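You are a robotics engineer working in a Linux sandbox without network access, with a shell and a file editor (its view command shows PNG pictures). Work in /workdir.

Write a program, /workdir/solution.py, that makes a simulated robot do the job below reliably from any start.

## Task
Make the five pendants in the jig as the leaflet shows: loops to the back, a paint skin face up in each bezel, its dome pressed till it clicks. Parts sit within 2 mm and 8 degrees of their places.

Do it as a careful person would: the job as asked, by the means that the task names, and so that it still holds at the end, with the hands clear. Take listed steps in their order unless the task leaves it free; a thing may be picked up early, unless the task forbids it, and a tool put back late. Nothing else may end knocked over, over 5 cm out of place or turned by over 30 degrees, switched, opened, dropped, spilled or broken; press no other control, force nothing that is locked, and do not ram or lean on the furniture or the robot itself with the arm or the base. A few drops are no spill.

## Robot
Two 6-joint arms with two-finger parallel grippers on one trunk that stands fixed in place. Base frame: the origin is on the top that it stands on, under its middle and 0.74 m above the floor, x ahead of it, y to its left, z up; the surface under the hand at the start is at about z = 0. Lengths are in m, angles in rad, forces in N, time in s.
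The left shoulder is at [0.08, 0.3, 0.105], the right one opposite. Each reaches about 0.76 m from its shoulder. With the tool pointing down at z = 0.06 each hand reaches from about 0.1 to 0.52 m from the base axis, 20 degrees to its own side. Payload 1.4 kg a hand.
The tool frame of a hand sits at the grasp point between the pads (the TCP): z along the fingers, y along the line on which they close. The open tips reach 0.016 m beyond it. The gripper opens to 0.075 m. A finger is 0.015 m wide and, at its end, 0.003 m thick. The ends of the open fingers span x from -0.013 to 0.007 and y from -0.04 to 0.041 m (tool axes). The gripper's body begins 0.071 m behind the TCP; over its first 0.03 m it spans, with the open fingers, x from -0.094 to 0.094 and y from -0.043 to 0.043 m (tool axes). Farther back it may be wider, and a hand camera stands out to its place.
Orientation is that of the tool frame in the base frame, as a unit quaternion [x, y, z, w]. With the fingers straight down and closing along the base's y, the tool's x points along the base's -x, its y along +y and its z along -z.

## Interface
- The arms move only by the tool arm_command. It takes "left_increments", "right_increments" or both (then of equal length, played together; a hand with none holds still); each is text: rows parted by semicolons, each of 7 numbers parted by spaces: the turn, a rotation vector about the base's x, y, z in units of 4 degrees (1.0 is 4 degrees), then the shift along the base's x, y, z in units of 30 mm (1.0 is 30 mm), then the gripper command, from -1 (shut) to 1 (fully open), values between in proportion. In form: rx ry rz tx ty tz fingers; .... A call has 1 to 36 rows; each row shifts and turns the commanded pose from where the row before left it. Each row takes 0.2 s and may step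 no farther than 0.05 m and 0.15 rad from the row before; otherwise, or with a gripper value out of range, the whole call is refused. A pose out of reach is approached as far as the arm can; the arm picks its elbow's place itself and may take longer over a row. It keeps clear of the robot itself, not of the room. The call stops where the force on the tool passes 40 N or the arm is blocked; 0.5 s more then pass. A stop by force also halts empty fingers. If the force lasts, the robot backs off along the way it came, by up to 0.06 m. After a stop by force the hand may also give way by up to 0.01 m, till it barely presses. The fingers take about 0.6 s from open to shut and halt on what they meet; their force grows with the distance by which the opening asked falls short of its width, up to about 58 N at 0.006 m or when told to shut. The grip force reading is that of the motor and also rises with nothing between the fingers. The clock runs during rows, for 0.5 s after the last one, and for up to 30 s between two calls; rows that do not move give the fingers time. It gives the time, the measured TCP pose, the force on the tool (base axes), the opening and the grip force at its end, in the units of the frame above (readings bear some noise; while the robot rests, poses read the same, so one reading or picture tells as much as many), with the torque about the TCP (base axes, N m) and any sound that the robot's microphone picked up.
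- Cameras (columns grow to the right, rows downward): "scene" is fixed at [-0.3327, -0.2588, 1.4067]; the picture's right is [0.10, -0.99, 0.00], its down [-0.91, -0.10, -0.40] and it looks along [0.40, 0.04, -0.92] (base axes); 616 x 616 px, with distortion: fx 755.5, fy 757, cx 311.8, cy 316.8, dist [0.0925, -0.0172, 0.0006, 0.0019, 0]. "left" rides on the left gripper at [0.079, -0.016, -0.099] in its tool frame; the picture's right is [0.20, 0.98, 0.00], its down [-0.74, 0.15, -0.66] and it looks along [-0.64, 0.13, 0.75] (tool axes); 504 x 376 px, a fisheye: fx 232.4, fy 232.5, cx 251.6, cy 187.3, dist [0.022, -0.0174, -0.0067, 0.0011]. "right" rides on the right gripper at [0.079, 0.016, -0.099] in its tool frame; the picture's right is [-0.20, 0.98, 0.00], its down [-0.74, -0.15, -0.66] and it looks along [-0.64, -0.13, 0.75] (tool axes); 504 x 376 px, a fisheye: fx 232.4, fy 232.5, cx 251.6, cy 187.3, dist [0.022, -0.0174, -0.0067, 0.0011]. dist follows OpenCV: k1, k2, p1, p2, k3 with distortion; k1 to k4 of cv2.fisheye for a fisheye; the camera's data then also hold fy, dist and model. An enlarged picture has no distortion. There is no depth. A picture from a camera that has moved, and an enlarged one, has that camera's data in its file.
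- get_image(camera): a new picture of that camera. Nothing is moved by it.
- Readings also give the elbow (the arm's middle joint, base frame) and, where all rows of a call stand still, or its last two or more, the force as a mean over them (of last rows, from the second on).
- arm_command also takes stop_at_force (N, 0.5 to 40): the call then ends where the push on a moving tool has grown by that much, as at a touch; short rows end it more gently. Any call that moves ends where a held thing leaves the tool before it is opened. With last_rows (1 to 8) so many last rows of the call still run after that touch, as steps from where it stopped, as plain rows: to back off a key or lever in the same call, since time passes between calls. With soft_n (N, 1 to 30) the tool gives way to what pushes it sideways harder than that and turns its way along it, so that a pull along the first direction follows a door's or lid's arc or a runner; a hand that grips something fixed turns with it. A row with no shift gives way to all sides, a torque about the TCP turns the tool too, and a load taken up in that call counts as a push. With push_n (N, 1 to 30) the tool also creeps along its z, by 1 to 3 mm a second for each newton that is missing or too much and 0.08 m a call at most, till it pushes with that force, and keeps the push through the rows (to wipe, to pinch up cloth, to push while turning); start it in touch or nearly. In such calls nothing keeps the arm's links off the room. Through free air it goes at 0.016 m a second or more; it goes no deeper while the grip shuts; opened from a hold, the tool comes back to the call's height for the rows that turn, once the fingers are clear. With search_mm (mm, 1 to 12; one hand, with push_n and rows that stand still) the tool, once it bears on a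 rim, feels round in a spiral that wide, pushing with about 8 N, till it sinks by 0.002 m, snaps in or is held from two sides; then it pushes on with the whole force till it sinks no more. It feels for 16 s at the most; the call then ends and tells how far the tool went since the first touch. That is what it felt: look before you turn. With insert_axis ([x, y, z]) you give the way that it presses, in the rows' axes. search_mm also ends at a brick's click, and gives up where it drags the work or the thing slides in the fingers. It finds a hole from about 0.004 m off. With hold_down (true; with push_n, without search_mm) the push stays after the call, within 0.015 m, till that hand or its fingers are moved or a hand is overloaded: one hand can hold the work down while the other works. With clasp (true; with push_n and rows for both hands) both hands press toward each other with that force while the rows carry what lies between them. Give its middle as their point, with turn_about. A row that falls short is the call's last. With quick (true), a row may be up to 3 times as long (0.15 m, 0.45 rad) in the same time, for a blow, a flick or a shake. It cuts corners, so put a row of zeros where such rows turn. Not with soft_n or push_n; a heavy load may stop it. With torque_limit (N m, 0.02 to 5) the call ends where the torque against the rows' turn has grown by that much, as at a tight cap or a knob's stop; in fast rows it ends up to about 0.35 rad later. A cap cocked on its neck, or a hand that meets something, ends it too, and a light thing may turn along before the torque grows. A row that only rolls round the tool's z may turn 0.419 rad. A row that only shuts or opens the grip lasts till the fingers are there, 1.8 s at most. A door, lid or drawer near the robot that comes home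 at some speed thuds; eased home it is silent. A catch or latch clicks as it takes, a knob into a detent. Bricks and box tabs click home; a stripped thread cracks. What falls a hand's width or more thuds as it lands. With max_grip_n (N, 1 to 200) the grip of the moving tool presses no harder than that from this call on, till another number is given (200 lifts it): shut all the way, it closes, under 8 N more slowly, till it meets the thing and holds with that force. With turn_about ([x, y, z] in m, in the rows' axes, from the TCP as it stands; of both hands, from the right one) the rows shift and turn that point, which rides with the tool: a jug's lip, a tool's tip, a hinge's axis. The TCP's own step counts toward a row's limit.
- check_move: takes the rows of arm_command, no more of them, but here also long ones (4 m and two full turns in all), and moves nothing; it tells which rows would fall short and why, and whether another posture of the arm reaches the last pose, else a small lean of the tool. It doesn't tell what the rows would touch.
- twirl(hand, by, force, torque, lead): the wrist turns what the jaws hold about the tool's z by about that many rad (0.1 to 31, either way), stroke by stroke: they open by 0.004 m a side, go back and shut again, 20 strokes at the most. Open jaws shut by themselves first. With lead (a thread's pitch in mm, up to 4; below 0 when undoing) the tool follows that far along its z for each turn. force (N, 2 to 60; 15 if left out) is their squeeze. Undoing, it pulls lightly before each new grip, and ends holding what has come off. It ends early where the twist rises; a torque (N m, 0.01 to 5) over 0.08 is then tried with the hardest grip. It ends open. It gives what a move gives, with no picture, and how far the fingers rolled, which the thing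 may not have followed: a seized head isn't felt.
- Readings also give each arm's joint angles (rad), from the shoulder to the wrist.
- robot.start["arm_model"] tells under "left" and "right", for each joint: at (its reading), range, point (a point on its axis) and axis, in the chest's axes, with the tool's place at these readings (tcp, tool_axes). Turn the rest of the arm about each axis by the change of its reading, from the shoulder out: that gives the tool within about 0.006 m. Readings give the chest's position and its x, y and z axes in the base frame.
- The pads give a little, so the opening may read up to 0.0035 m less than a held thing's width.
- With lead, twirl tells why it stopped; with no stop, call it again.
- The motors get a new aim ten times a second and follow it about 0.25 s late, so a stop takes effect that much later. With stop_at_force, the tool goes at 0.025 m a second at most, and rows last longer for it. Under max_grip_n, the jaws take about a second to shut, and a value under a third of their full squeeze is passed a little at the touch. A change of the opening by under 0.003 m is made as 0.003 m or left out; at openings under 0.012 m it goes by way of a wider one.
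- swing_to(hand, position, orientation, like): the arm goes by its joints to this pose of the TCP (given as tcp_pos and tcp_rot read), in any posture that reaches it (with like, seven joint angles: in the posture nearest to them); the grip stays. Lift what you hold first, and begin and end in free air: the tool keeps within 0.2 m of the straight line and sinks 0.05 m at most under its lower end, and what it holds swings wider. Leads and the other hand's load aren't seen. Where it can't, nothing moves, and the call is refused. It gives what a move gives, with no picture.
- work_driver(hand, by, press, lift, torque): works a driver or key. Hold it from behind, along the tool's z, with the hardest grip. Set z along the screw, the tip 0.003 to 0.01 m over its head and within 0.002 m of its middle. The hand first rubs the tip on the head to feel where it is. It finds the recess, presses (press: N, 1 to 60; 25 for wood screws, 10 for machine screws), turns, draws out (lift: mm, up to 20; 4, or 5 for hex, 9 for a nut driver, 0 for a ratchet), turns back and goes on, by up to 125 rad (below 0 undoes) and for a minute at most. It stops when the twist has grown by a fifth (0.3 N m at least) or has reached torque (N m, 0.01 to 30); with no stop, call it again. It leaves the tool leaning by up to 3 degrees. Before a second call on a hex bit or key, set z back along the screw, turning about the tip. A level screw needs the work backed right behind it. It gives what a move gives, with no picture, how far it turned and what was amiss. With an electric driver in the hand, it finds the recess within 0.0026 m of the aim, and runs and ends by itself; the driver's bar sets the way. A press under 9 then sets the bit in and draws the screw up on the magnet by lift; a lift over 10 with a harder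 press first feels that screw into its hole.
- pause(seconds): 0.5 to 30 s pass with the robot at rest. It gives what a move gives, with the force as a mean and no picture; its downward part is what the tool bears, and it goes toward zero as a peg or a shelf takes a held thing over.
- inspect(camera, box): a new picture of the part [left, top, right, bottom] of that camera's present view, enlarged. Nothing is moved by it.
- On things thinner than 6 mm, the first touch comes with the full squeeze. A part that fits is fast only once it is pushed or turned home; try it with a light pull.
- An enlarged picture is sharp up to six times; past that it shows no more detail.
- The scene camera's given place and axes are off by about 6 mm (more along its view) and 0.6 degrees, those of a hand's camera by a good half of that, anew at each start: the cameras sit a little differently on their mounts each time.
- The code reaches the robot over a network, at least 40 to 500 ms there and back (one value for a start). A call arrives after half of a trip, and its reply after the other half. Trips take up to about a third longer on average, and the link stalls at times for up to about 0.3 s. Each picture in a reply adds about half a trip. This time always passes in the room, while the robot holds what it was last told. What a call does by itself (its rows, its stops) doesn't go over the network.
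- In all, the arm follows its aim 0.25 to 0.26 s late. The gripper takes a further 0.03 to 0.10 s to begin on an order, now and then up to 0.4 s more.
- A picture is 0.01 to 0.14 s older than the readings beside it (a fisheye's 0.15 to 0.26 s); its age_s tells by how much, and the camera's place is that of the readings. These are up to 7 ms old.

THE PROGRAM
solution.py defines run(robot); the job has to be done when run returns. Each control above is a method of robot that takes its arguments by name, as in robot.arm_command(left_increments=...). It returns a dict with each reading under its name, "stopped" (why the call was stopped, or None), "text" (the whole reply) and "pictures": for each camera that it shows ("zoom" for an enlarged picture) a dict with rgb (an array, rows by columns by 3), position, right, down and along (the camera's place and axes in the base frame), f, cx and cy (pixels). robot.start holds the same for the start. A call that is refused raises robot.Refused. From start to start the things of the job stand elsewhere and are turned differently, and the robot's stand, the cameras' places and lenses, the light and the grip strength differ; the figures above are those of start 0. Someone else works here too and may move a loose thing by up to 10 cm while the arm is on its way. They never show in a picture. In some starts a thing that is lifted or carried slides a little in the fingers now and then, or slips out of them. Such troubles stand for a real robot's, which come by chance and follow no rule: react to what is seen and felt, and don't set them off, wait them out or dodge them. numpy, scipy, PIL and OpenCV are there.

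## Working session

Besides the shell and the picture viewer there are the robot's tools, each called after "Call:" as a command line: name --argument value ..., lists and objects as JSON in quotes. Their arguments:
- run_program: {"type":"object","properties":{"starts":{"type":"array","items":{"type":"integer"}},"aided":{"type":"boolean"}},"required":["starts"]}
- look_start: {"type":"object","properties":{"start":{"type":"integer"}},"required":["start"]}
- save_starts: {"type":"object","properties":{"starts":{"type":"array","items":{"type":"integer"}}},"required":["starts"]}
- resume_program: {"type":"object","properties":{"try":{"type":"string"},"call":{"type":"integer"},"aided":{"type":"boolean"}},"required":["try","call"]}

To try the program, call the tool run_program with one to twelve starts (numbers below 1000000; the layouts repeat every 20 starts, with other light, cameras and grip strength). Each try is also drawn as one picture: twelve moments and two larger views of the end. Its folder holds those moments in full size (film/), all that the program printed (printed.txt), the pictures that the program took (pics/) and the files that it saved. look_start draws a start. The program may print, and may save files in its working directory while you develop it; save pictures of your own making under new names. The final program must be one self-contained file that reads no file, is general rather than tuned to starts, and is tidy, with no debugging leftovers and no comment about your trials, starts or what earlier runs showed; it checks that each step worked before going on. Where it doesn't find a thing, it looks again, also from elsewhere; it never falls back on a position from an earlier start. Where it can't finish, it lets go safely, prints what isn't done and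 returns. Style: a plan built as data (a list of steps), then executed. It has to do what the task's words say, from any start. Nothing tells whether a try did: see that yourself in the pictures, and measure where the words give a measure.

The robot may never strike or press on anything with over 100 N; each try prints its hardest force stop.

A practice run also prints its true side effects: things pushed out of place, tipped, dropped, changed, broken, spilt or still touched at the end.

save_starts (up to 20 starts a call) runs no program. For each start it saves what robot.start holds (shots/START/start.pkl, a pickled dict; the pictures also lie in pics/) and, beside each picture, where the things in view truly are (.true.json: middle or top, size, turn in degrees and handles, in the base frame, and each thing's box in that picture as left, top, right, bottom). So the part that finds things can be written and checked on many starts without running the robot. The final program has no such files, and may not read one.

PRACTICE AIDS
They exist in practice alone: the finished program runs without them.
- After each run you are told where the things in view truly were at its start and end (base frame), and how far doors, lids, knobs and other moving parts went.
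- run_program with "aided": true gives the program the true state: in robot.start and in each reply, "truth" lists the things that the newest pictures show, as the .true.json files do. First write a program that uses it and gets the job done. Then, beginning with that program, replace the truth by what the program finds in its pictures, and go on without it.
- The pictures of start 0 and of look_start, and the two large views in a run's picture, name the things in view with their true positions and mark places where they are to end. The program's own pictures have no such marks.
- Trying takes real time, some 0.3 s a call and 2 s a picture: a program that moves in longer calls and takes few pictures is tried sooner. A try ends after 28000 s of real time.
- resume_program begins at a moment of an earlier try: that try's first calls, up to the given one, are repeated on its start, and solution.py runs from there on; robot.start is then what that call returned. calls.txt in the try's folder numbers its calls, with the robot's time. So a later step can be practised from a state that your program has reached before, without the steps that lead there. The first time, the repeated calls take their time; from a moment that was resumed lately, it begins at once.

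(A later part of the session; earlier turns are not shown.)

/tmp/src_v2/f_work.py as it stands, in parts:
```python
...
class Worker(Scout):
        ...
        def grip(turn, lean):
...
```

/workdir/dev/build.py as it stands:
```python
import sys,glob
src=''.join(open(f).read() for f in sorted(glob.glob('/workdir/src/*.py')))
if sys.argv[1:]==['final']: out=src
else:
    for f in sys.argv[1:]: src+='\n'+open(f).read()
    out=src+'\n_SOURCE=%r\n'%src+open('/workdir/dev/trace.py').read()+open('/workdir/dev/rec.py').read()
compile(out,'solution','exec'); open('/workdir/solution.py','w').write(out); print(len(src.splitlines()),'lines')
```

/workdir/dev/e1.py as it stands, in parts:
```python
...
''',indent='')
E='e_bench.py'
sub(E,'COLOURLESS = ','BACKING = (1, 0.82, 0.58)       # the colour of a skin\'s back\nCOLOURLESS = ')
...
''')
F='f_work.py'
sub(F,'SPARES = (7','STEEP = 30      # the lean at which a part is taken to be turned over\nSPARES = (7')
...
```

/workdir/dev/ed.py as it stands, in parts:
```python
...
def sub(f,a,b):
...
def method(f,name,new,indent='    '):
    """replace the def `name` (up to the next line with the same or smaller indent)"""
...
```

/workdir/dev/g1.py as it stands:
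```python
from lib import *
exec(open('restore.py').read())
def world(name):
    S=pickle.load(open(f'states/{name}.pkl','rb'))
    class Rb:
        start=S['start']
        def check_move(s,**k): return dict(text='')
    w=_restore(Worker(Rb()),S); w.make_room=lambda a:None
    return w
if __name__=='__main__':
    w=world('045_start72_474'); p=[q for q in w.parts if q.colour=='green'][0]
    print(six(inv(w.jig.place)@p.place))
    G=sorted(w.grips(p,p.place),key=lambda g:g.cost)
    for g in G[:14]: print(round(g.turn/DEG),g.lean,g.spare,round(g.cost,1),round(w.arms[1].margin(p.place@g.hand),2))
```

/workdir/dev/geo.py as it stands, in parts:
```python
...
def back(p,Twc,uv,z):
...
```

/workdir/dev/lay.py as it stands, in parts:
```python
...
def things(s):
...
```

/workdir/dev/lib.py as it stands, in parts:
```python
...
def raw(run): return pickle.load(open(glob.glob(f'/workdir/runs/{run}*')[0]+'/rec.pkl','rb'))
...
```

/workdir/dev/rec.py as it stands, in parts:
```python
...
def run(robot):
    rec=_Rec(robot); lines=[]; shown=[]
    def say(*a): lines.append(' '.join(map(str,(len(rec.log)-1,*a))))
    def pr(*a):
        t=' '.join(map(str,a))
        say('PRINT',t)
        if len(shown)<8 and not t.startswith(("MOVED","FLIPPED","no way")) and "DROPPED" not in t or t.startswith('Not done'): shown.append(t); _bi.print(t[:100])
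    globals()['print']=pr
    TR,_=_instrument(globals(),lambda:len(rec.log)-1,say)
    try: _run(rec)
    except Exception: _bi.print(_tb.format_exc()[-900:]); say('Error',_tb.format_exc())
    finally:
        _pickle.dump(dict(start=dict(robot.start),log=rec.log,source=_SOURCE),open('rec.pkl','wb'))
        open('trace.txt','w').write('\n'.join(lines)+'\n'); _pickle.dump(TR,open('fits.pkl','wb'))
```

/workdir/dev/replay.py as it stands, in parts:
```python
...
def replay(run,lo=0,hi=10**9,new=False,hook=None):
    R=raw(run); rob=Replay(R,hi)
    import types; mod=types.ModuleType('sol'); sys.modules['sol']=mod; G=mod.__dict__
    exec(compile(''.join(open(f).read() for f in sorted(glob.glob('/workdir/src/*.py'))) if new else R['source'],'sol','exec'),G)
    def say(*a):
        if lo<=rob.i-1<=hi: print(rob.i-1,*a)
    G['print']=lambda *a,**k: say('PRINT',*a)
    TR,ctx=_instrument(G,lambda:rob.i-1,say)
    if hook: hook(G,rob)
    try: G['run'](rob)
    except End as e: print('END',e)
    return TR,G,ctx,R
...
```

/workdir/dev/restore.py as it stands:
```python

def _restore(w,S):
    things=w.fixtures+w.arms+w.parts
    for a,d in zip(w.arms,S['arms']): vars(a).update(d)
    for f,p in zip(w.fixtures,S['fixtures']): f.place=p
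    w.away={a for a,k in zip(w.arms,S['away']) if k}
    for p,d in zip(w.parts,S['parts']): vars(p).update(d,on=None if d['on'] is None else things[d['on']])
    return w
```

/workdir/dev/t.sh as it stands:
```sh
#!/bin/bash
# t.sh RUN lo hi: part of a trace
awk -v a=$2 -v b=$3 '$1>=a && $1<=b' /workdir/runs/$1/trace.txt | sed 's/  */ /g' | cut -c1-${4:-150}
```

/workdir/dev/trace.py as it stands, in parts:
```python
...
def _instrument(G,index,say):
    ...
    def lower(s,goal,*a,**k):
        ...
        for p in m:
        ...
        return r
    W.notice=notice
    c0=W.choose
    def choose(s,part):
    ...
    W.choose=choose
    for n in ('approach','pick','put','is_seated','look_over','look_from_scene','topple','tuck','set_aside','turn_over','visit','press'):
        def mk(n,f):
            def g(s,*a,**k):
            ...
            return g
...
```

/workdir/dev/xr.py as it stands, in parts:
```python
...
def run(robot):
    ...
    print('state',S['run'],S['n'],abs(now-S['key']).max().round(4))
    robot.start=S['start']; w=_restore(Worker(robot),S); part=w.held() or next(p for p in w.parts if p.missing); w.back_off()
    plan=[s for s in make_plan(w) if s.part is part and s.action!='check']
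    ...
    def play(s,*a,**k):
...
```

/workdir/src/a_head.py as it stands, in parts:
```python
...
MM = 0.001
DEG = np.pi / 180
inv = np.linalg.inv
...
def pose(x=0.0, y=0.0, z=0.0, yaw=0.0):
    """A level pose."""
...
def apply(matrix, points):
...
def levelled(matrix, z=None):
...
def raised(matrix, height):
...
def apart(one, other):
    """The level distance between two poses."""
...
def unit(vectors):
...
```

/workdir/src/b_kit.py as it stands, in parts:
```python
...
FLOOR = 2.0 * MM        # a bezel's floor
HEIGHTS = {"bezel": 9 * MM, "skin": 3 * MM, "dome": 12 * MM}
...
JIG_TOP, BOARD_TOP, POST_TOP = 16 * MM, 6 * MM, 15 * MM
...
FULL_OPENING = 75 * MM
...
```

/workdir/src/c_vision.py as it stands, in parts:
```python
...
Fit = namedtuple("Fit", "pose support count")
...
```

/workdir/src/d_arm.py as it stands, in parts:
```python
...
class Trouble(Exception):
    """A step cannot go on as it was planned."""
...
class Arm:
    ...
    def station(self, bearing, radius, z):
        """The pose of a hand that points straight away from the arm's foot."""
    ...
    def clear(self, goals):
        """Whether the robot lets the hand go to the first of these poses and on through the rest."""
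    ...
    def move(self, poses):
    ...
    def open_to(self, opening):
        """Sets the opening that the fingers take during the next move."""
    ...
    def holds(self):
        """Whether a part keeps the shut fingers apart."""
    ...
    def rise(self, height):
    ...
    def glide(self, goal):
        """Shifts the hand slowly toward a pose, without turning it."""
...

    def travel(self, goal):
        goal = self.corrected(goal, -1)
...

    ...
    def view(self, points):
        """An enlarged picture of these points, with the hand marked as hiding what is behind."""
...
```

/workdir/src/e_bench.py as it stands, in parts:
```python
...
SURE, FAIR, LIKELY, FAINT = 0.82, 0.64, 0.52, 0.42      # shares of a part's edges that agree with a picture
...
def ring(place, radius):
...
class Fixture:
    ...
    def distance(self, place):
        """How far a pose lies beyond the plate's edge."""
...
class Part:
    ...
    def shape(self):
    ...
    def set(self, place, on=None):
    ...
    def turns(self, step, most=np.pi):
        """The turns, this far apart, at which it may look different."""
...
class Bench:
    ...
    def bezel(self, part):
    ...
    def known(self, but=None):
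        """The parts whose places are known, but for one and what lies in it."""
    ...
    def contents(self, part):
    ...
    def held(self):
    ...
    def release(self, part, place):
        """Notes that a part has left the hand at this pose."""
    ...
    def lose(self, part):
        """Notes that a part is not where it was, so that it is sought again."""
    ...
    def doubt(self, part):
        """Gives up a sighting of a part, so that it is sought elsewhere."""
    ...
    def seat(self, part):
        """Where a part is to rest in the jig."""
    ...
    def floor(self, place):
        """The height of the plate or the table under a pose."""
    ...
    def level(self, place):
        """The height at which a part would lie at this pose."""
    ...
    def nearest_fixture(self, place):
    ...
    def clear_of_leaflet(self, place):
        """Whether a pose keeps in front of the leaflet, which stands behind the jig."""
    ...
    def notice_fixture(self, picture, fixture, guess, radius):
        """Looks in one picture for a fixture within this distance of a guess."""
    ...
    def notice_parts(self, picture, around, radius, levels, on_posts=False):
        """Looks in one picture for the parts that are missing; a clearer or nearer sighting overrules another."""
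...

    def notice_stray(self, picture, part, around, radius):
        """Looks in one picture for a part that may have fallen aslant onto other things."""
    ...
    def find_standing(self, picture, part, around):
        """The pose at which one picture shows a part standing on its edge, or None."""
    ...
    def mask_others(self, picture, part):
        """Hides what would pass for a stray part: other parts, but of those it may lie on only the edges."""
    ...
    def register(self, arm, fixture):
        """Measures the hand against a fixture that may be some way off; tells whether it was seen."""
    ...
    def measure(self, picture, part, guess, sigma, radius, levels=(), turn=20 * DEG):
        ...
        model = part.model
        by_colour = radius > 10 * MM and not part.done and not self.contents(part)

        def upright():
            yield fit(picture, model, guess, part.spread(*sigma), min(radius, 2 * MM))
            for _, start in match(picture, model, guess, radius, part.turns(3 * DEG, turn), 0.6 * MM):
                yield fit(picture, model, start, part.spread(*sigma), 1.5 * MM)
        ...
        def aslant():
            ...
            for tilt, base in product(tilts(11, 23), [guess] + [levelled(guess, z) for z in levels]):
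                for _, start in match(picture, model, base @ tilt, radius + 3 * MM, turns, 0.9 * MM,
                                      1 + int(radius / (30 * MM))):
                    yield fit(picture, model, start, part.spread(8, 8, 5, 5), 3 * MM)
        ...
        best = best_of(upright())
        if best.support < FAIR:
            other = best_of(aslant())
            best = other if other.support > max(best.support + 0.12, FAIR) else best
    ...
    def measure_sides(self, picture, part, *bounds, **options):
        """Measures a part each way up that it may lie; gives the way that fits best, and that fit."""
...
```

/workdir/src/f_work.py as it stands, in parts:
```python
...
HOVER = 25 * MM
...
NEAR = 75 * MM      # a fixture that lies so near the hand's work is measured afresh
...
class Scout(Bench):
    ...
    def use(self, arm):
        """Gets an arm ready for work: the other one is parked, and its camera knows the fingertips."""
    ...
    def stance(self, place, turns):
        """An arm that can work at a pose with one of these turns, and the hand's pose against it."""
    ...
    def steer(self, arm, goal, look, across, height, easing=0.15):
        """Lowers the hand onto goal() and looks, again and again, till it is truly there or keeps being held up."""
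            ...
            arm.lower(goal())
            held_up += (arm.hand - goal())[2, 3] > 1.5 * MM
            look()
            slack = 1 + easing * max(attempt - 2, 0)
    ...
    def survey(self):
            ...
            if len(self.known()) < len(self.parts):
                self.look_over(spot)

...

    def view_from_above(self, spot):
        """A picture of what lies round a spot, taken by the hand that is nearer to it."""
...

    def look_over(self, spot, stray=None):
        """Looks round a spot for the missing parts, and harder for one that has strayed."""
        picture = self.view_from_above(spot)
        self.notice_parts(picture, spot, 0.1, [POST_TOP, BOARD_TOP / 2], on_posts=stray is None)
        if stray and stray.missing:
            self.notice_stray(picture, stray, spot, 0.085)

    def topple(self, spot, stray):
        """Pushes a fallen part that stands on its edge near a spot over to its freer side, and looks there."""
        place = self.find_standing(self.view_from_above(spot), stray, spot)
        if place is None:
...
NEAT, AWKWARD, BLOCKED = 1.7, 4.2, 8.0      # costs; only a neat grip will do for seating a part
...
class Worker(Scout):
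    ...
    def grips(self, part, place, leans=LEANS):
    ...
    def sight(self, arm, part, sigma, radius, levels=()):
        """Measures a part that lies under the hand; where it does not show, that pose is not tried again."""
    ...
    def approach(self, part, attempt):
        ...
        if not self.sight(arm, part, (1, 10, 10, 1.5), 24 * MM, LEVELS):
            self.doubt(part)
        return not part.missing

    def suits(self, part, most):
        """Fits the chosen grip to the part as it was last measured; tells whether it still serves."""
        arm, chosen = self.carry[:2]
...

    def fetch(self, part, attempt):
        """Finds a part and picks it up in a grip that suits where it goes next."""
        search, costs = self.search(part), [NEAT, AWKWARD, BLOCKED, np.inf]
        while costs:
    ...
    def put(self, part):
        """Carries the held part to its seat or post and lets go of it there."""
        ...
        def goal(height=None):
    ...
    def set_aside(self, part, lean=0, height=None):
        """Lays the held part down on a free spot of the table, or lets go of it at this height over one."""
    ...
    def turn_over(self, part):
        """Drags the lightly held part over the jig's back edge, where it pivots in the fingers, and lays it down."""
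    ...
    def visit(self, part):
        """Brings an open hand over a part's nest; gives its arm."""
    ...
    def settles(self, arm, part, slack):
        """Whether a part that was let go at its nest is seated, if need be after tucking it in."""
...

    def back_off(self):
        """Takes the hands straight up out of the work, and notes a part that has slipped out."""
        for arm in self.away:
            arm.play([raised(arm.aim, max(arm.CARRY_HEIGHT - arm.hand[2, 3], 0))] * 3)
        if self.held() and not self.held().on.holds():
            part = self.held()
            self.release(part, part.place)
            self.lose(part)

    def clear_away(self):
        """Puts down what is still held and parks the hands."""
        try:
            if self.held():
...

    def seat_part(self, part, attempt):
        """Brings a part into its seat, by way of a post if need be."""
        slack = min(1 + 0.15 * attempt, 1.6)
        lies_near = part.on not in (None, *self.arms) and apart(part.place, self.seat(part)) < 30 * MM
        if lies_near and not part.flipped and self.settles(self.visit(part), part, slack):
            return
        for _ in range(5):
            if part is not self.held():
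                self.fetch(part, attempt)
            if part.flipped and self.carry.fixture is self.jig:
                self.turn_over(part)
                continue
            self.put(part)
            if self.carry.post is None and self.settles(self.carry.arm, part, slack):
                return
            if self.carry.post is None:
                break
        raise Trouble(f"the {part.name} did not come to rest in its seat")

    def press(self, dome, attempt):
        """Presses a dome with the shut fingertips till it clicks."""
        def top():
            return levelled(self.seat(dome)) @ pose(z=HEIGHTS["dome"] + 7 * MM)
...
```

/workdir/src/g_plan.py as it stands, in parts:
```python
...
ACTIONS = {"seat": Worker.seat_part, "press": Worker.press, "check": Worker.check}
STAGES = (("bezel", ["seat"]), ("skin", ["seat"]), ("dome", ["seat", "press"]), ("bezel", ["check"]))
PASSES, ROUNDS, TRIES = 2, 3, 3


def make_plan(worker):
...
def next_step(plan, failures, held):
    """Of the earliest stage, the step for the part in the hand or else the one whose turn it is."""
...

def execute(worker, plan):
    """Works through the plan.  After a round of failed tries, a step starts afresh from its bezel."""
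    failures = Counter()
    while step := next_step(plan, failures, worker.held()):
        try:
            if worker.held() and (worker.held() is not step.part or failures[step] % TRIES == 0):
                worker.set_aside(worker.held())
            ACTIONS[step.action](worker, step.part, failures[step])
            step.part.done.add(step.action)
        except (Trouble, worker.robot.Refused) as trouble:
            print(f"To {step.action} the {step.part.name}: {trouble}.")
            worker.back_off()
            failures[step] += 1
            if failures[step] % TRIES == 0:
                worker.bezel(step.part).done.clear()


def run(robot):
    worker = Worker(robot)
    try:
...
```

View /workdir/dev/a.png

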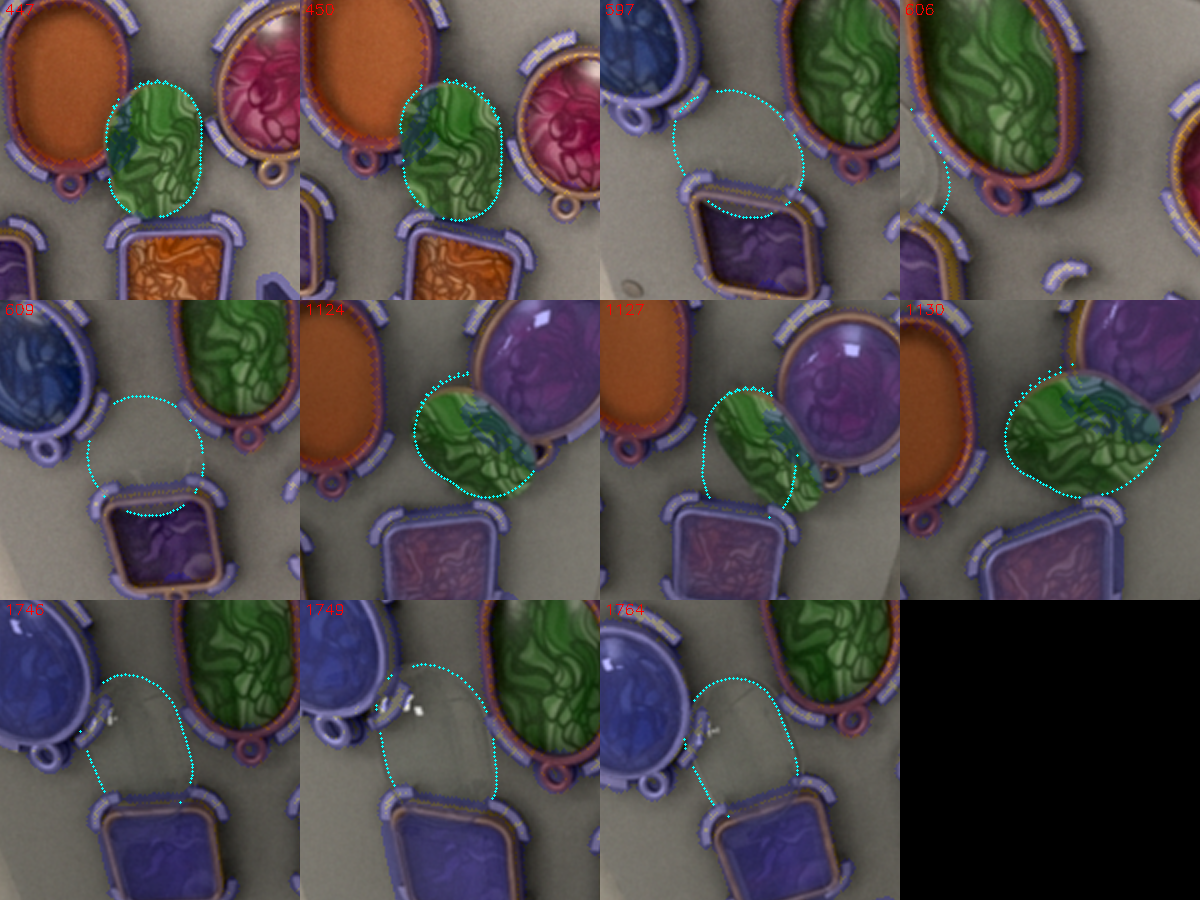

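```bash
cd /workdir/dev && export OMP_NUM_THREADS=1; cat > e.py <<'E'
from ed import *
method('e_bench.py','notice_stray','''
    def notice_stray(self, arm, part, around):
        """Looks closely, patch by patch, for a part that may have fallen aslant onto other things."""
        side, best = part, Fit(None, FAIR, 0)
        for x, y in sorted(product((-56 * MM, 0, 56 * MM), repeat=2), key=np.linalg.norm):
            patch = pose(x, y) @ around
            patch = levelled(patch, np.mean([self.floor(pose(*point)) for point in ring(patch, 20 * MM)]) + 4 * MM)
            picture = arm.view(ring(patch, 62 * MM))
            self.mask_others(picture, part)
            tried, found = self.measure_sides(picture, part, patch, (3, 10, 5, 5), 31 * MM, turn=np.pi)
            if (found.support > best.support and found.pose[2, 3] > self.floor(found.pose) - 8 * MM
                    and self.credible(tried, found.pose)):
                side, best = tried, found
            if best.support > SURE:
                break
        if best.count:
            self.notice(side, best.pose, best.support)
''')
method('e_bench.py','notice','''
    def credible(self, seen, place):
        """Whether a sighting is within reach, is not of a known part and has not misled twice."""
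        return (sum(apart(at, place) < 15 * MM for name, at in self.misleading if name == seen.name) < 2
                and all(apart(other.place, place) > 30 * MM for other in self.known() if other.name == seen.name)
                and any(arm.radius(place) < arm.LONGEST for arm in self.arms) and self.clear_of_leaflet(place))

    def notice(self, seen, place, evidence):
        """Takes a credible sighting for a missing part of that look; tells whether there is one."""
        part = min((part for part in self.parts if part.missing and part.name == seen.name),
                   key=lambda part: part.pendant is not seen.pendant, default=None)
        if part is None or not self.credible(seen, place):
            return False
        part.set(place, self.nearest_fixture(place))
        part.missing, part.flipped, part.evidence = False, seen.flipped, evidence
        return True
''')
sub('e_bench.py','''and any(arm.radius(place) < arm.LONGEST for arm in self.arms) and self.clear_of_leaflet(place))''','''and any(arm.radius(place) < arm.LONGEST for arm in self.arms))''')
sub('e_bench.py','''        by_colour = radius > 10 * MM and not part.done and not self.contents(part)
''','''        by_colour = radius > 10 * MM and not part.done and not self.contents(part)
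        guesses = 3 if by_colour and part.fell else 1
''')
sub('e_bench.py','part.turns(3 * DEG, turn), 0.6 * MM):','part.turns(3 * DEG, turn), 0.6 * MM, guesses):')
sub('e_bench.py','''turns, 0.9 * MM,
                                      1 + int(radius / (30 * MM))):''','''turns, 0.9 * MM, guesses):''')
sub('e_bench.py','''        if best.support < FAIR:
            other''','''        if best.support < (SURE if part.fell else FAIR):
            other''')
sub('f_work.py','''            held_up += (arm.hand - goal())[2, 3] > 1.5 * MM
''','''            held_up += sum((arm.hand - goal())[2, 3] > height * MM for height in (1.5, 5))
''')
method('f_work.py','view_from_above','''
    def hover_over(self, spot):
        """Brings the nearer hand to a high view of a spot; gives its arm."""
        arm = min(self.arms, key=lambda arm: arm.radius(spot) + 0.05 * (arm not in self.away))
        self.use(arm)
        arm.open_to(FULL_OPENING)
        bearing, radius = np.clip(arm.bearing(spot), -1.4, 1.4), np.clip(arm.radius(spot) + 0.03, 0.2, 0.35)
        arm.travel(arm.station(bearing, radius, 0.1))
        fixture = self.nearest_fixture(spot)
        if fixture.distance(spot) < NEAR and not self.register(arm, fixture):
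            self.notice_fixture(arm.view(ring(levelled(spot, 0), 0.3)), fixture, fixture.place, 0.12)
            self.register(arm, fixture)
        return arm
''')
method('f_work.py','look_over','''
    def look_over(self, spot, stray=None):
        """Looks round a spot for the missing parts, and harder for one that has strayed."""
        arm = self.hover_over(spot)
        picture = arm.view(ring(levelled(spot, 0), 0.13))
        self.notice_parts(picture, spot, 0.1, [POST_TOP, BOARD_TOP / 2], on_posts=stray is None)
        if stray and stray.missing and stray.left_at is not None:
            self.notice_stray(arm, stray, spot)
''')
sub('f_work.py','self.find_standing(self.view_from_above(spot), stray, spot)','self.find_standing(self.hover_over(spot).view(ring(levelled(spot, 0), 0.13)), stray, spot)')
sub('f_work.py','''    def fetch(self, part, attempt):
        """Finds a part and picks it up in a grip that suits where it goes next."""
''','''    def freer_spot(self, part):
        """A near pose with more room for the fingers to which a part can slide on its underside, or None."""
        obstacles = apply(inv(part.place), self.obstacles(part))
        obstacles = obstacles[obstacles[:, 2] > 2 * MM, :2] / MM
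        best, least = None, BLOCKED
        for way in np.arange(12) * np.pi / 6:
            for length in range(6, 43, 6):
                shift = length * np.array([np.cos(way), np.sin(way)])
                end = part.place @ pose(*shift * MM)
                gaps = np.linalg.norm(np.maximum(np.abs(obstacles - shift) - part.shape.core, 0), axis=1)
                if gaps.min() < part.shape.radius + part.growth - 3 or (end - part.place)[2, 3] < -2 * MM:
                    break
                cost = min(grip.cost for grip in self.grips(part, end, [0])) + length / 10
                if cost < least:
                    best, least = end, cost
        return best

    def slide(self, part, end):
        """Slides a part toward a pose, with the shut fingertips pressed lightly on its top."""
        def over(height):
            top = FLOOR if part.kind == "bezel" and not part.flipped else HEIGHTS[part.kind]
            return pose(*apply(part.place, [0, 0, top]) + [0, 0, height * MM], -np.pi / 2)

        shift = (end - part.place)[:3, 3]
        arm, hand = self.stance(over(0), (0, 30, -30, 60, -60))
        arm.grip()
        arm.lower(over(30) @ hand)
        self.register(arm, self.nearest_fixture(part.place))
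        self.sight(arm, part, (1, 5, 5, 1.5), 10 * MM)
        self.steer(arm, lambda: over(12) @ hand, lambda: self.sight(arm, part, (1, 3, 3, 1.5), 5 * MM), 2 * MM, 2 * MM)
        arm.glide(over(-5) @ hand)
        arm.glide(pose(*shift + 3 * MM * unit(shift)) @ arm.hand)
        arm.rise(HOVER + 10 * MM)
        self.release(part, pose(*shift) @ part.place)

    def fetch(self, part, attempt):
        """Finds a part and picks it up in a grip that suits where it goes next, or else slides it clear."""
''')
sub('f_work.py','''                self.doubt(part)
            elif self.approach''','''                self.doubt(part)
            elif (self.carry.grip.cost > BLOCKED and costs[0] >= BLOCKED and self.level(part.place) != POST_TOP
                  and attempt % 3 < 2 and (end := self.freer_spot(part)) is not None):
                return self.slide(part, end)
            elif self.approach''')
method('f_work.py','seat_part','''
    def seat_part(self, part, attempt):
        """Brings a part into its seat, by way of a post if need be."""
        slack = min(1 + 0.15 * attempt, 1.6)
        for _ in range(6):
            if part is not self.held():
                lies_near = part.on is not None and apart(part.place, self.seat(part)) < 30 * MM
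                if lies_near and not part.flipped and self.settles(self.visit(part), part, slack):
                    return
                self.fetch(part, attempt)
            if part is not self.held():
                continue
            if part.flipped and self.carry.fixture is self.jig:
                self.turn_over(part)
                continue
            self.put(part)
            if self.carry.post is None and self.settles(self.carry.arm, part, slack):
                return
            if self.carry.post is None:
                break
        raise Trouble(f"the {part.name} did not come to rest in its seat")
''')
method('f_work.py','back_off','''
    def back_off(self):
        """Takes the hands straight up out of the work; tells whether a part has slipped out."""
        for arm in self.away:
            arm.play([raised(arm.aim, max(arm.CARRY_HEIGHT - arm.hand[2, 3], 0))] * 3)
        part = self.held()
        if part is None or part.on.holds():
            return False
        self.release(part, part.place)
        self.lose(part)
        return True
''')
method('g_plan.py','execute','''
def execute(worker, plan):
    """Works through the plan.  After a round of failed tries, a step starts afresh from its bezel."""
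    failures, slips = Counter(), Counter()
    while step := next_step(plan, failures, worker.held()):
        try:
            if worker.held() and (worker.held() is not step.part or failures[step] % TRIES == 0):
                worker.set_aside(worker.held())
            ACTIONS[step.action](worker, step.part, failures[step])
            step.part.done.add(step.action)
        except (Trouble, worker.robot.Refused) as trouble:
            print(f"To {step.action} the {step.part.name}: {trouble}.")
            if worker.back_off() and slips[step] < SLIPS:
                slips[step] += 1
                continue
            failures[step] += 1
            if failures[step] % TRIES == 0:
                worker.bezel(step.part).done.clear()
''','')
sub('g_plan.py','PASSES, ROUNDS, TRIES = 2, 3, 3\n','PASSES, ROUNDS, TRIES = 2, 3, 3\nSLIPS = 2       # so many in a step do not count as failed tries\n')
E
python3 e.py && sed -i "s/'topple','tuck'/'topple','slide','tuck'/" trace.py && sed -i "s/for f in sorted(glob.glob('\/workdir\/src\/\*.py'))) if new else/for f in sorted(glob.glob('\/workdir\/src\/*.py'))+['\/workdir\/dev\/xr.py']*('_restore' in R['source'])) if new else/" replay.py && sed -i 's/_pickle.dump(dict(start=dict(robot.start)/_pickle.dump(dict(start=dict(robot.start)/' rec.py && cat > g2.py <<'E'
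from g1 import *
for st,c in (('045_start72_474','green oval skin'),('045_start70_123','silver square bezel')):
    w=world(st); p=[q for q in w.parts if q.name==c][0]; t=time.time(); e=w.freer_spot(p); print(time.time()-t, e is not None and ((e-p.place)[:3,3]/MM).round(1), e is not None and min(g.cost for g in w.grips(p,e,[0])))
E
python3 g2.py
```

```text
0.5433075428009033 [  2.  -11.3   3.4] 0.0
0.6365468502044678 [10.1 14.1  4.8] 0.0
```

```bash
cd /workdir && mkdir -p dev/states_off && mv dev/states/045_start72_474.pkl dev/states/045_start70_123.pkl dev/states_off/ && sed -i "s#open(f'states/{name}.pkl','rb')#open(glob.glob(f'states*/{name}.pkl')[0],'rb')#" dev/g1.py && python3 dev/build.py dev/xr.py
```

```text
2085 lines
```

Call:
resume_program --try "045_start72" --call 439

```text
start 72: the program ran to its end; ended at 1260 s after 261 calls; force stops 0; side effects: none; picture: runs/046_start72/film.png
truly, at the start (base frame, m): round bezel middle [0.175, -0.075, 0.02], turned -80.0 degrees; round paint skin middle [0.22, -0.451, 0.016], turned -71.0 degrees; oval bezel middle [0.167, 0.134, 0.02], turned -94.0 degrees; oval paint skin middle [0.24, 0.067, 0.016], turned -93.0 degrees; round bezel middle [0.249, -0.073, 0.02], turned -84.0 degrees; round paint skin middle [0.237, 0.137, 0.016], turned -88.0 degrees; square bezel middle [0.172, -0.005, 0.02], turned -81.0 degrees; square paint skin middle [0.254, -0.512, 0.016], turned -56.0 degrees; square bezel middle [0.17, 0.063, 0.02], turned -100.0 degrees; square paint skin middle [0.242, -0.003, 0.016], turned -78.0 degrees; round glass dome middle [0.19, -0.548, 0.021], turned -69.0 degrees; oval glass dome middle [0.289, -0.573, 0.021], turned -65.0 degrees; round glass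 dome middle [0.259, -0.67, 0.021], turned -61.0 degrees; square glass dome middle [0.156, -0.487, 0.021], turned -57.0 degrees; square glass dome middle [0.224, -0.609, 0.021], turned -53.0 degrees; leaflet middle [0.507, -0.183, 0.133], turned -96.0 degrees
truly, at the end (base frame, m): round bezel middle [0.235, -0.217, 0.021], turned -90.0 degrees; round paint skin middle [0.231, -0.217, 0.019], turned -175.0 degrees; oval bezel middle [0.235, -0.281, 0.021], turned -93.0 degrees; oval paint skin middle [0.249, -0.256, 0.023], turned -76.0 degrees; round bezel middle [0.235, -0.344, 0.021], turned -88.0 degrees; round paint skin middle [0.237, 0.137, 0.016], turned -88.0 degrees; square bezel middle [0.297, -0.246, 0.021], turned -90.0 degrees; square paint skin middle [0.293, -0.246, 0.019], turned 91.0 degrees; square bezel middle [0.297, -0.314, 0.021], turned -90.0 degrees; square paint skin middle [0.293, -0.314, 0.019], turned -90.0 degrees; round glass dome middle [0.19, -0.548, 0.021], turned -69.0 degrees; oval glass dome middle [0.289, -0.573, 0.021], turned -65.0 degrees; round glass dome middle [0.259, -0.67, 0.021], turned -61.0 degrees; square glass dome middle [0.156, -0.487, 0.021], turned -57.0 degrees; square glass dome middle [0.224, -0.609, 0.021], turned -53.0 degrees; dome board middle [0.239, -0.56, 0.008], turned -61.0 degrees
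state 045_start72 438 0.0002
To seat the green oval skin: the green oval skin did not come to rest in its seat.
Not done: cap
Not done: green oval skin 261
```

```bash
cd /workdir/dev && export OMP_NUM_THREADS=1; ./t.sh 046_start72 0 75 140 | grep -v 'within\|fit \|False' | cut -c1-140 | head -50
```

```text
0 == visit green oval skin
3 lower r [ 230.3 -276.4 50. ] [ -0.3 -0.1 0.0 | 0.42 0.03 0.34] lag [ -3 2 9 -11 9 -6]
4 == is_seated right green oval skin 
5 locate ov-skin True 0.96/96 x37 [ -6.6 -17.2 12.8 | -26.25 17.32 2.88] is_seated tilt 18 z 20.8
7 choose green oval skin right turn 240 lean 24 spare 7.0 tips 1.7 cost 22.5 spin 180 POST
7 == approach green oval skin 
9 lower r [ 248.4 -256.7 47.4] [ 0.0 0.4 0.1 | -0.40 -0.26 0.70] lag [-6 7 8 -9 7 -6]
11 locate ov-skin True 0.99/96 x1 [ -0.1 -0.0 -0.1 | 0.20 -0.10 -0.20] sight tilt 18 z 20.7
13 choose green oval skin right turn 240 lean 16 spare 7.0 tips 1.7 cost 22.6 spin 180 POST
13 == approach green oval skin 
14 lower r [ 251.1 -254. 47.3] [ 0.0 -0.0 0.0 | -0.12 -0.08 -0.63] lag [-6 6 8 -8 6 -7]
16 locate ov-skin True 0.98/96 x1 [ -0.0 -0.1 0.1 | 0.03 -0.11 -0.06] sight tilt 19 z 20.7
18 choose green oval skin right turn 240 lean 16 spare 7.0 tips 1.7 cost 22.7 spin 180 POST
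18 == slide green oval skin [ 252. -268.]
20 play {'max_grip_n': 15} w 0.0 F [-0.6, 0.8, 0.2] z 45.7 
22 lower r [ 250.5 -256. 53.5] [ -0.1 0.1 0.1 | -0.32 -0.93 0.92] lag [ -6 9 8 -13 9 -6]
24 locate ov-skin True 0.99/99 x1 [ 0.3 -0.5 -0.0 | -0.26 0.65 0.19] sight tilt 19 z 20.7
25 lower r [ 247.2 -256.9 35.5] [ -0.0 0.1 -0.2 | 0.22 -0.07 -0.75] lag [ -5 8 7 -12 10 -6]
26 locate ov-skin True 1.00/91 x1 [ 0.0 -0.1 -0.0 | 0.04 0.07 -0.12] sight tilt 19 z 20.6
29 == visit green oval skin
31 lower r [ 227. -282.3 50. ] [ 0.0 -0.3 -0.2 | 1.09 0.17 -0.80] lag [ -4 8 6 -10 7 -7]
32 == is_seated right green oval skin 
33 locate ov-skin True 0.89/99 x33 [ -8.4 -17.3 -1.0 | -10.15 -0.85 3.07] is_seated tilt 19 z 21.0
35 choose green oval skin right turn 240 lean 24 spare 7.0 tips 1.7 cost 20.9 spin 180 POST
35 == approach green oval skin 
37 lower r [ 248.6 -257.6 47.6] [ 0.1 0.3 0.0 | 0.06 0.27 0.56] lag [ -5 14 4 -10 5 -8]
39 locate ov-skin True 1.00/96 x1 [ 0.2 -0.1 0.2 | 0.22 -0.08 -0.06] sight tilt 19 z 21.0
41 choose green oval skin right turn 240 lean 24 spare 7.0 tips 1.7 cost 20.7 spin 180 POST
41 == approach green oval skin 
42 lower r [ 251.2 -255.8 47.6] [ -0.1 -0.1 -0.1 | 0.37 -0.11 -0.43] lag [ -4 13 4 -10 6 -8]
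44 locate ov-skin True 0.99/96 x1 [ -0.0 -0.1 -0.0 | -0.04 -0.01 -0.11] sight tilt 19 z 20.9
46 choose green oval skin right turn 240 lean 24 spare 7.0 tips 1.7 cost 20.9 spin 180 POST
46 == slide green oval skin [ 253. -267.]
48 play {'max_grip_n': 15} w 0.0 F [-0.3, 1.0, -0.4] z 45.1 
50 lower r [ 251.3 -254.8 53.8] [ 0.0 -0.1 0.2 | -0.86 0.72 0.67] lag [ -9 11 9 -12 5 -9]
52 locate ov-skin True 1.00/99 x1 [ 0.4 -0.2 -0.1 | -0.32 0.59 -0.04] sight tilt 19 z 20.7
53 lower r [ 247.2 -258.3 35.5] [ 0.0 0.3 -0.1 | 0.09 -0.14 -0.07] lag [ -7 11 8 -12 7 -8]
54 locate ov-skin True 1.00/91 x1 [ -0.1 -0.3 0.0 | -0.02 0.16 0.09] sight tilt 20 z 20.8
57 == visit green oval skin
59 lower r [ 226.9 -282.3 50. ] [ 0.1 0.0 -0.1 | 0.30 -0.54 -0.40] lag [ -6 13 6 -11 7 -7]
60 == is_seated right green oval skin 
61 locate ov-skin True 0.87/98 x33 [ -8.0 -17.5 -0.2 | -11.28 -0.84 3.11] is_seated tilt 19 z 21.1
63 choose green oval skin right turn 240 lean 24 spare 7.0 tips 1.7 cost 20.6 spin 180 POST
63 == approach green oval skin 
65 lower r [ 248.5 -257.8 47.7] [ 0.2 -0.2 0.1 | 0.49 0.39 -0.30] lag [ -7 10 7 -13 6 -7]
67 locate ov-skin True 0.98/96 x1 [ 0.1 -0.2 0.2 | 0.15 -0.12 -0.31] sight tilt 19 z 20.8
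69 choose green oval skin right turn 240 lean 24 spare 7.0 tips 1.7 cost 20.9 spin 180 POST
69 == approach green oval skin 
70 lower r [ 251.2 -256.1 47.4] [ 0.1 0.2 -0.4 | 0.41 -0.23 0.30] lag [ -9 13 6 -14 4 -12]
72 locate ov-skin True 1.00/96 x1 [ -0.0 -0.2 0.0 | 0.00 -0.02 0.14] sight tilt 20 z 21.0
```

```bash
cd /workdir/dev && export OMP_NUM_THREADS=1; python3 - <<'E'
from lib import *
R=raw('046_start72')
for i in list(range(25,31))+list(range(53,58)):
    m,k,r=R['log'][i]
    if m=='arm_command':
        rows=np.array([[float(v) for v in x.split()] for x in list(k.values())[0].split(';')])
        print(i,len(rows),(rows[:,3:6].sum(0)*30).round(1),(np.array(r['right_tcp_pos'])*1000).round(1),r['right_contact_force'])
E
python3 v.py 046_start72 24,26,33,54 4 .6
```

```text
25 18 [ -2.5  -1.1 -13.7] [ 250.1 -257.3   53.7] [-1.0, -0.8, 0.1]
27 5 [  0.1   0.2 -16.4] [ 250.8 -257.    43.3] [0.0, 1.1, 6.8]
28 5 [  2.5 -14.2   4.2] [ 251.7 -259.6   43.7] [-1.2, 3.7, 4.7]
29 4 [ 0.  0. 35.] [ 251.2 -270.8   70.4] [0.3, -0.5, -0.4]
53 18 [ -5.1  -4.  -14.6] [ 250.  -258.6   54.3] [-0.2, 0.3, 0.9]
55 5 [  0.3   0.2 -16.9] [ 249.5 -258.6   43.5] [1.3, 0.7, 7.8]
56 5 [  2.3 -14.1   4.5] [ 250.5 -260.6   44.4] [-1.3, 3.2, 4.1]
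57 4 [ 0.  0. 35.] [ 250.6 -271.8   69.5] [0.3, -0.6, -0.5]
```

View /workdir/dev/a.png

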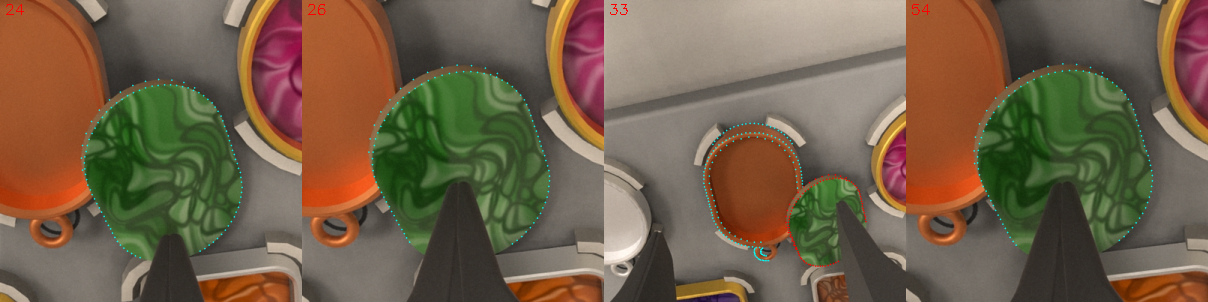

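```bash
cd /workdir/dev && export OMP_NUM_THREADS=1; cat > e.py <<'E'
from ed import *
sub('d_arm.py','''    def travel(self, goal):''','''    def drag(self, shift):
        """Drags what the hand presses on: the command runs ahead till the hand has followed, and is then taken back."""
        start, aim, gone = self.read, self.aim, np.zeros(3)
        length, way = np.linalg.norm(shift), unit(shift)
        for ahead in np.arange(6 * MM, length + 36 * MM, 4 * MM):
            if gone[:2] @ way < length - 1 * MM:
                self.move([pose(*ahead * way, gone[2]) @ aim] * 2)
                gone = (self.read - start)[:3, 3]
        self.move([pose(*gone) @ aim] * 2)

    def travel(self, goal):''')
sub('f_work.py','''        arm.glide(over(-5) @ hand)
        arm.glide(pose(*shift + 3 * MM * unit(shift)) @ arm.hand)
''','''        arm.glide(over(-3) @ hand)
        arm.drag(shift[:2])
''')
E
python3 e.py; cd ..; sed -i 's/^CAP=260/CAP=150/' dev/xr.py; python3 dev/build.py dev/xr.py
```

```text
2095 lines
```

Call:
resume_program --try "045_start72" --call 439

```text
start 72: the program ran to its end; ended at 1001 s after 101 calls; force stops 0; side effects: none; picture: runs/047_start72/film.png
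truly, at the start (base frame, m): round bezel middle [0.175, -0.075, 0.02], turned -80.0 degrees; round paint skin middle [0.22, -0.451, 0.016], turned -71.0 degrees; oval bezel middle [0.167, 0.134, 0.02], turned -94.0 degrees; oval paint skin middle [0.24, 0.067, 0.016], turned -93.0 degrees; round bezel middle [0.249, -0.073, 0.02], turned -84.0 degrees; round paint skin middle [0.237, 0.137, 0.016], turned -88.0 degrees; square bezel middle [0.172, -0.005, 0.02], turned -81.0 degrees; square paint skin middle [0.254, -0.512, 0.016], turned -56.0 degrees; square bezel middle [0.17, 0.063, 0.02], turned -100.0 degrees; square paint skin middle [0.242, -0.003, 0.016], turned -78.0 degrees; round glass dome middle [0.19, -0.548, 0.021], turned -69.0 degrees; oval glass dome middle [0.289, -0.573, 0.021], turned -65.0 degrees; round glass dome middle [0.259, -0.67, 0.021], turned -61.0 degrees; square glass dome middle [0.156, -0.487, 0.021], turned -57.0 degrees; square glass dome middle [0.224, -0.609, 0.021], turned -53.0 degrees; leaflet middle [0.507, -0.183, 0.133], turned -96.0 degrees
truly, at the end (base frame, m): round bezel middle [0.235, -0.217, 0.021], turned -90.0 degrees; round paint skin middle [0.231, -0.217, 0.019], turned -175.0 degrees; oval bezel middle [0.235, -0.281, 0.021], turned -93.0 degrees; oval paint skin middle [0.231, -0.281, 0.019], turned -92.0 degrees; round bezel middle [0.235, -0.344, 0.021], turned -88.0 degrees; round paint skin middle [0.237, 0.137, 0.016], turned -88.0 degrees; square bezel middle [0.297, -0.246, 0.021], turned -90.0 degrees; square paint skin middle [0.293, -0.246, 0.019], turned 91.0 degrees; square bezel middle [0.297, -0.314, 0.021], turned -90.0 degrees; square paint skin middle [0.293, -0.314, 0.019],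 turned -90.0 degrees; round glass dome middle [0.19, -0.548, 0.021], turned -69.0 degrees; oval glass dome middle [0.289, -0.573, 0.021], turned -65.0 degrees; round glass dome middle [0.259, -0.67, 0.021], turned -61.0 degrees; square glass dome middle [0.156, -0.487, 0.021], turned -57.0 degrees; square glass dome middle [0.224, -0.609, 0.021], turned -53.0 degrees; dome board middle [0.239, -0.56, 0.008], turned -61.0 degrees
state 045_start72 438 0.0002
DONE green oval skin 101
```

Call:
resume_program --try "045_start70" --call 96

```text
start 70: the program ran to its end; ended at 454 s after 111 calls; force stops 0; side effects: none; picture: runs/048_start70/film.png
truly, at the start (base frame, m): round bezel middle [0.149, -0.006, 0.02], turned -92.0 degrees; round paint skin middle [0.284, -0.375, 0.016], turned -88.0 degrees; oval bezel middle [0.184, 0.2, 0.02], turned -106.0 degrees; oval paint skin middle [0.242, 0.12, 0.016], turned -105.0 degrees; round bezel middle [0.222, -0.019, 0.02], turned -96.0 degrees; round paint skin middle [0.253, 0.189, 0.016], turned -100.0 degrees; square bezel middle [0.161, 0.063, 0.02], turned -93.0 degrees; square paint skin middle [0.298, -0.444, 0.016], turned -73.0 degrees; square bezel middle [0.173, 0.131, 0.02], turned -112.0 degrees; square paint skin middle [0.23, 0.051, 0.016], turned -90.0 degrees; round glass dome middle [0.226, -0.459, 0.021], turned -86.0 degrees; oval glass dome middle [0.312, -0.512, 0.021], turned -82.0 degrees; round glass dome middle [0.254, -0.596, 0.021], turned -78.0 degrees; square glass dome middle [0.211, -0.39, 0.021], turned -74.0 degrees; square glass dome middle [0.24, -0.527, 0.021], turned -70.0 degrees; dome board middle [0.269, -0.486, 0.008], turned -78.0 degrees
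truly, at the end (base frame, m): round bezel middle [0.235, -0.116, 0.021], turned -91.0 degrees; round paint skin middle [0.284, -0.375, 0.016], turned -88.0 degrees; oval bezel middle [0.184, 0.2, 0.02], turned -106.0 degrees; oval paint skin middle [0.242, 0.12, 0.016], turned -105.0 degrees; round bezel middle [0.235, -0.244, 0.021], turned -90.0 degrees; round paint skin middle [0.253, 0.189, 0.016], turned -100.0 degrees; square bezel middle [0.297, -0.146, 0.021], turned -90.0 degrees; square paint skin middle [0.298, -0.444, 0.016], turned -73.0 degrees; square bezel middle [0.173, 0.131, 0.02], turned -112.0 degrees; square paint skin middle [0.23, 0.051, 0.016], turned -90.0 degrees; round glass dome middle [0.226, -0.459, 0.021], turned -86.0 degrees; oval glass dome middle [0.312, -0.512, 0.021], turned -82.0 degrees; round glass dome middle [0.254, -0.596, 0.021], turned -78.0 degrees; square glass dome middle [0.211, -0.39, 0.021], turned -74.0 degrees; square glass dome middle [0.24, -0.527, 0.021], turned -70.0 degrees; leaflet middle [0.53, -0.24, 0.133], turned -84.0 degrees
state 045_start70 95 0.0004
DONE silver square bezel 111
```

Call:
resume_program --try "045_start74" --call 135

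```text
start 74: the program ran to its end; ended at 524 s after 66 calls; force stops 0; side effects: none; picture: runs/049_start74/film.png
truly, at the start (base frame, m): round bezel middle [0.136, -0.075, 0.02], turned -87.0 degrees; round paint skin middle [0.306, -0.462, 0.016], turned -107.0 degrees; oval bezel middle [0.153, 0.133, 0.02], turned -101.0 degrees; oval paint skin middle [0.217, 0.058, 0.016], turned -100.0 degrees; round bezel middle [0.21, -0.081, 0.02], turned -91.0 degrees; round paint skin middle [0.222, 0.128, 0.016], turned -95.0 degrees; square bezel middle [0.141, -0.005, 0.02], turned -88.0 degrees; square paint skin middle [0.297, -0.531, 0.016], turned -92.0 degrees; square bezel middle [0.147, 0.063, 0.02], turned -107.0 degrees; square paint skin middle [0.211, -0.011, 0.016], turned -85.0 degrees; round glass dome middle [0.224, -0.522, 0.021], turned -105.0 degrees; oval glass dome middle [0.288, -0.6, 0.021], turned -101.0 degrees; round glass dome middle [0.206, -0.661, 0.021], turned -97.0 degrees; square glass dome middle [0.232, -0.452, 0.021], turned -93.0 degrees; square glass dome middle [0.215, -0.591, 0.021], turned -89.0 degrees; leaflet middle [0.507, -0.322, 0.133], turned -93.0 degrees
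truly, at the end (base frame, m): round bezel middle [0.235, -0.216, 0.021], turned -91.0 degrees; round paint skin middle [0.306, -0.462, 0.016], turned -107.0 degrees; oval bezel middle [0.153, 0.133, 0.02], turned -101.0 degrees; oval paint skin middle [0.217, 0.058, 0.016], turned -100.0 degrees; round bezel middle [0.235, -0.344, 0.021], turned -90.0 degrees; round paint skin middle [0.222, 0.128, 0.016], turned -95.0 degrees; square bezel middle [0.297, -0.246, 0.021], turned -90.0 degrees; square paint skin middle [0.297, -0.531, 0.016], turned -92.0 degrees; square bezel middle [0.147, 0.063, 0.02], turned -107.0 degrees; square paint skin middle [0.211, -0.011, 0.016], turned -85.0 degrees; round glass dome middle [0.224, -0.522, 0.021], turned -105.0 degrees; oval glass dome middle [0.288, -0.6, 0.021], turned -101.0 degrees; round glass dome middle [0.206, -0.661, 0.021], turned -97.0 degrees; square glass dome middle [0.232, -0.452, 0.021], turned -93.0 degrees; square glass dome middle [0.215, -0.591, 0.021], turned -89.0 degrees; leaflet middle [0.507, -0.322, 0.133], turned -93.0 degrees
state 045_start74 134 0.0003
DONE silver square bezel 66
```

Call:
resume_program --try "045_start73" --call 53

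```text
start 73: the program ran to its end; ended at 453 s after 151 calls; force stops 0; side effects: none; picture: runs/050_start73/film.png
truly, at the start (base frame, m): round bezel middle [0.212, -0.109, 0.02], turned -81.0 degrees; round paint skin middle [0.28, -0.468, 0.016], turned -118.0 degrees; oval bezel middle [0.21, 0.1, 0.02], turned -95.0 degrees; oval paint skin middle [0.281, 0.031, 0.016], turned -94.0 degrees; round bezel middle [0.286, -0.108, 0.02], turned -85.0 degrees; round paint skin middle [0.28, 0.101, 0.016], turned -89.0 degrees; square bezel middle [0.211, -0.039, 0.02], turned -82.0 degrees; square paint skin middle [0.259, -0.534, 0.016], turned -103.0 degrees; square bezel middle [0.211, 0.03, 0.02], turned -101.0 degrees; square paint skin middle [0.281, -0.039, 0.016], turned -79.0 degrees; round glass dome middle [0.188, -0.512, 0.021], turned -116.0 degrees; oval glass dome middle [0.237, -0.601, 0.021], turned -112.0 degrees; round glass dome middle [0.146, -0.645, 0.021], turned -108.0 degrees; square glass dome middle [0.21, -0.445, 0.021], turned -104.0 degrees; square glass dome middle [0.167, -0.578, 0.021], turned -100.0 degrees; leaflet middle [0.486, -0.341, 0.133], turned -96.0 degrees
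truly, at the end (base frame, m): round bezel middle [0.235, -0.216, 0.021], turned -90.0 degrees; round paint skin middle [0.28, -0.468, 0.016], turned -118.0 degrees; oval bezel middle [0.21, 0.1, 0.02], turned -95.0 degrees; oval paint skin middle [0.281, 0.031, 0.016], turned -94.0 degrees; round bezel middle [0.235, -0.344, 0.021], turned -91.0 degrees; round paint skin middle [0.28, 0.101, 0.016], turned -89.0 degrees; square bezel middle [0.211, -0.039, 0.02], turned -82.0 degrees; square paint skin middle [0.259, -0.534, 0.016], turned -103.0 degrees; square bezel middle [0.211, 0.03, 0.02], turned -101.0 degrees; square paint skin middle [0.281, -0.039, 0.016], turned -79.0 degrees; round glass dome middle [0.188, -0.512, 0.021], turned -116.0 degrees; oval glass dome middle [0.237, -0.601, 0.021], turned -112.0 degrees; round glass dome middle [0.146, -0.645, 0.021], turned -108.0 degrees; square glass dome middle [0.21, -0.445, 0.021], turned -104.0 degrees; square glass dome middle [0.167, -0.578, 0.021], turned -100.0 degrees; bezel board middle [0.244, -0.004, 0.008], turned -89.0 degrees
state 045_start73 52 0.0002
To seat the gold round bezel: the right arm was halted: stopped in row 5 (right hand): the held thin
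DONE gold round bezel 151
```

Call:
resume_program --try "045_start74" --call 559

```text
start 74: the program ran to its end; ended at 1607 s after 132 calls; force stops 1, the hardest at 40 N; side effects: none; picture: runs/051_start74/film.png
truly, at the start (base frame, m): round bezel middle [0.136, -0.075, 0.02], turned -87.0 degrees; round paint skin middle [0.306, -0.462, 0.016], turned -107.0 degrees; oval bezel middle [0.153, 0.133, 0.02], turned -101.0 degrees; oval paint skin middle [0.217, 0.058, 0.016], turned -100.0 degrees; round bezel middle [0.21, -0.081, 0.02], turned -91.0 degrees; round paint skin middle [0.222, 0.128, 0.016], turned -95.0 degrees; square bezel middle [0.141, -0.005, 0.02], turned -88.0 degrees; square paint skin middle [0.297, -0.531, 0.016], turned -92.0 degrees; square bezel middle [0.147, 0.063, 0.02], turned -107.0 degrees; square paint skin middle [0.211, -0.011, 0.016], turned -85.0 degrees; round glass dome middle [0.224, -0.522, 0.021], turned -105.0 degrees; oval glass dome middle [0.288, -0.6, 0.021], turned -101.0 degrees; round glass dome middle [0.206, -0.661, 0.021], turned -97.0 degrees; square glass dome middle [0.232, -0.452, 0.021], turned -93.0 degrees; square glass dome middle [0.215, -0.591, 0.021], turned -89.0 degrees; leaflet middle [0.507, -0.322, 0.133], turned -93.0 degrees
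truly, at the end (base frame, m): round bezel middle [0.235, -0.215, 0.021], turned -90.0 degrees; round paint skin middle [0.231, -0.215, 0.019], turned -107.0 degrees; oval bezel middle [0.235, -0.28, 0.021], turned -90.0 degrees; oval paint skin middle [0.231, -0.28, 0.019], turned -88.0 degrees; round bezel middle [0.235, -0.344, 0.021], turned -89.0 degrees; round paint skin middle [0.231, -0.345, 0.019], turned -139.0 degrees; square bezel middle [0.25, -0.164, 0.005], turned -89.0 degrees; square paint skin middle [0.297, -0.531, 0.016], turned -92.0 degrees; square bezel middle [0.297, -0.314, 0.021], turned -90.0 degrees; square paint skin middle [0.293, -0.314, 0.019], turned -90.0 degrees; round glass dome middle [0.231, -0.215, 0.027], turned 13.0 degrees; oval glass dome middle [0.288, -0.6, 0.021], turned -101.0 degrees; round glass dome middle [0.206, -0.661, 0.021], turned -97.0 degrees; square glass dome middle [0.232, -0.452, 0.021], turned -93.0 degrees; square glass dome middle [0.215, -0.591, 0.021], turned -89.0 degrees; bezel board middle [0.177, 0.026, 0.008], turned -95.0 degrees
state 045_start74 558 0.0032
DONE clear round dome 132
```

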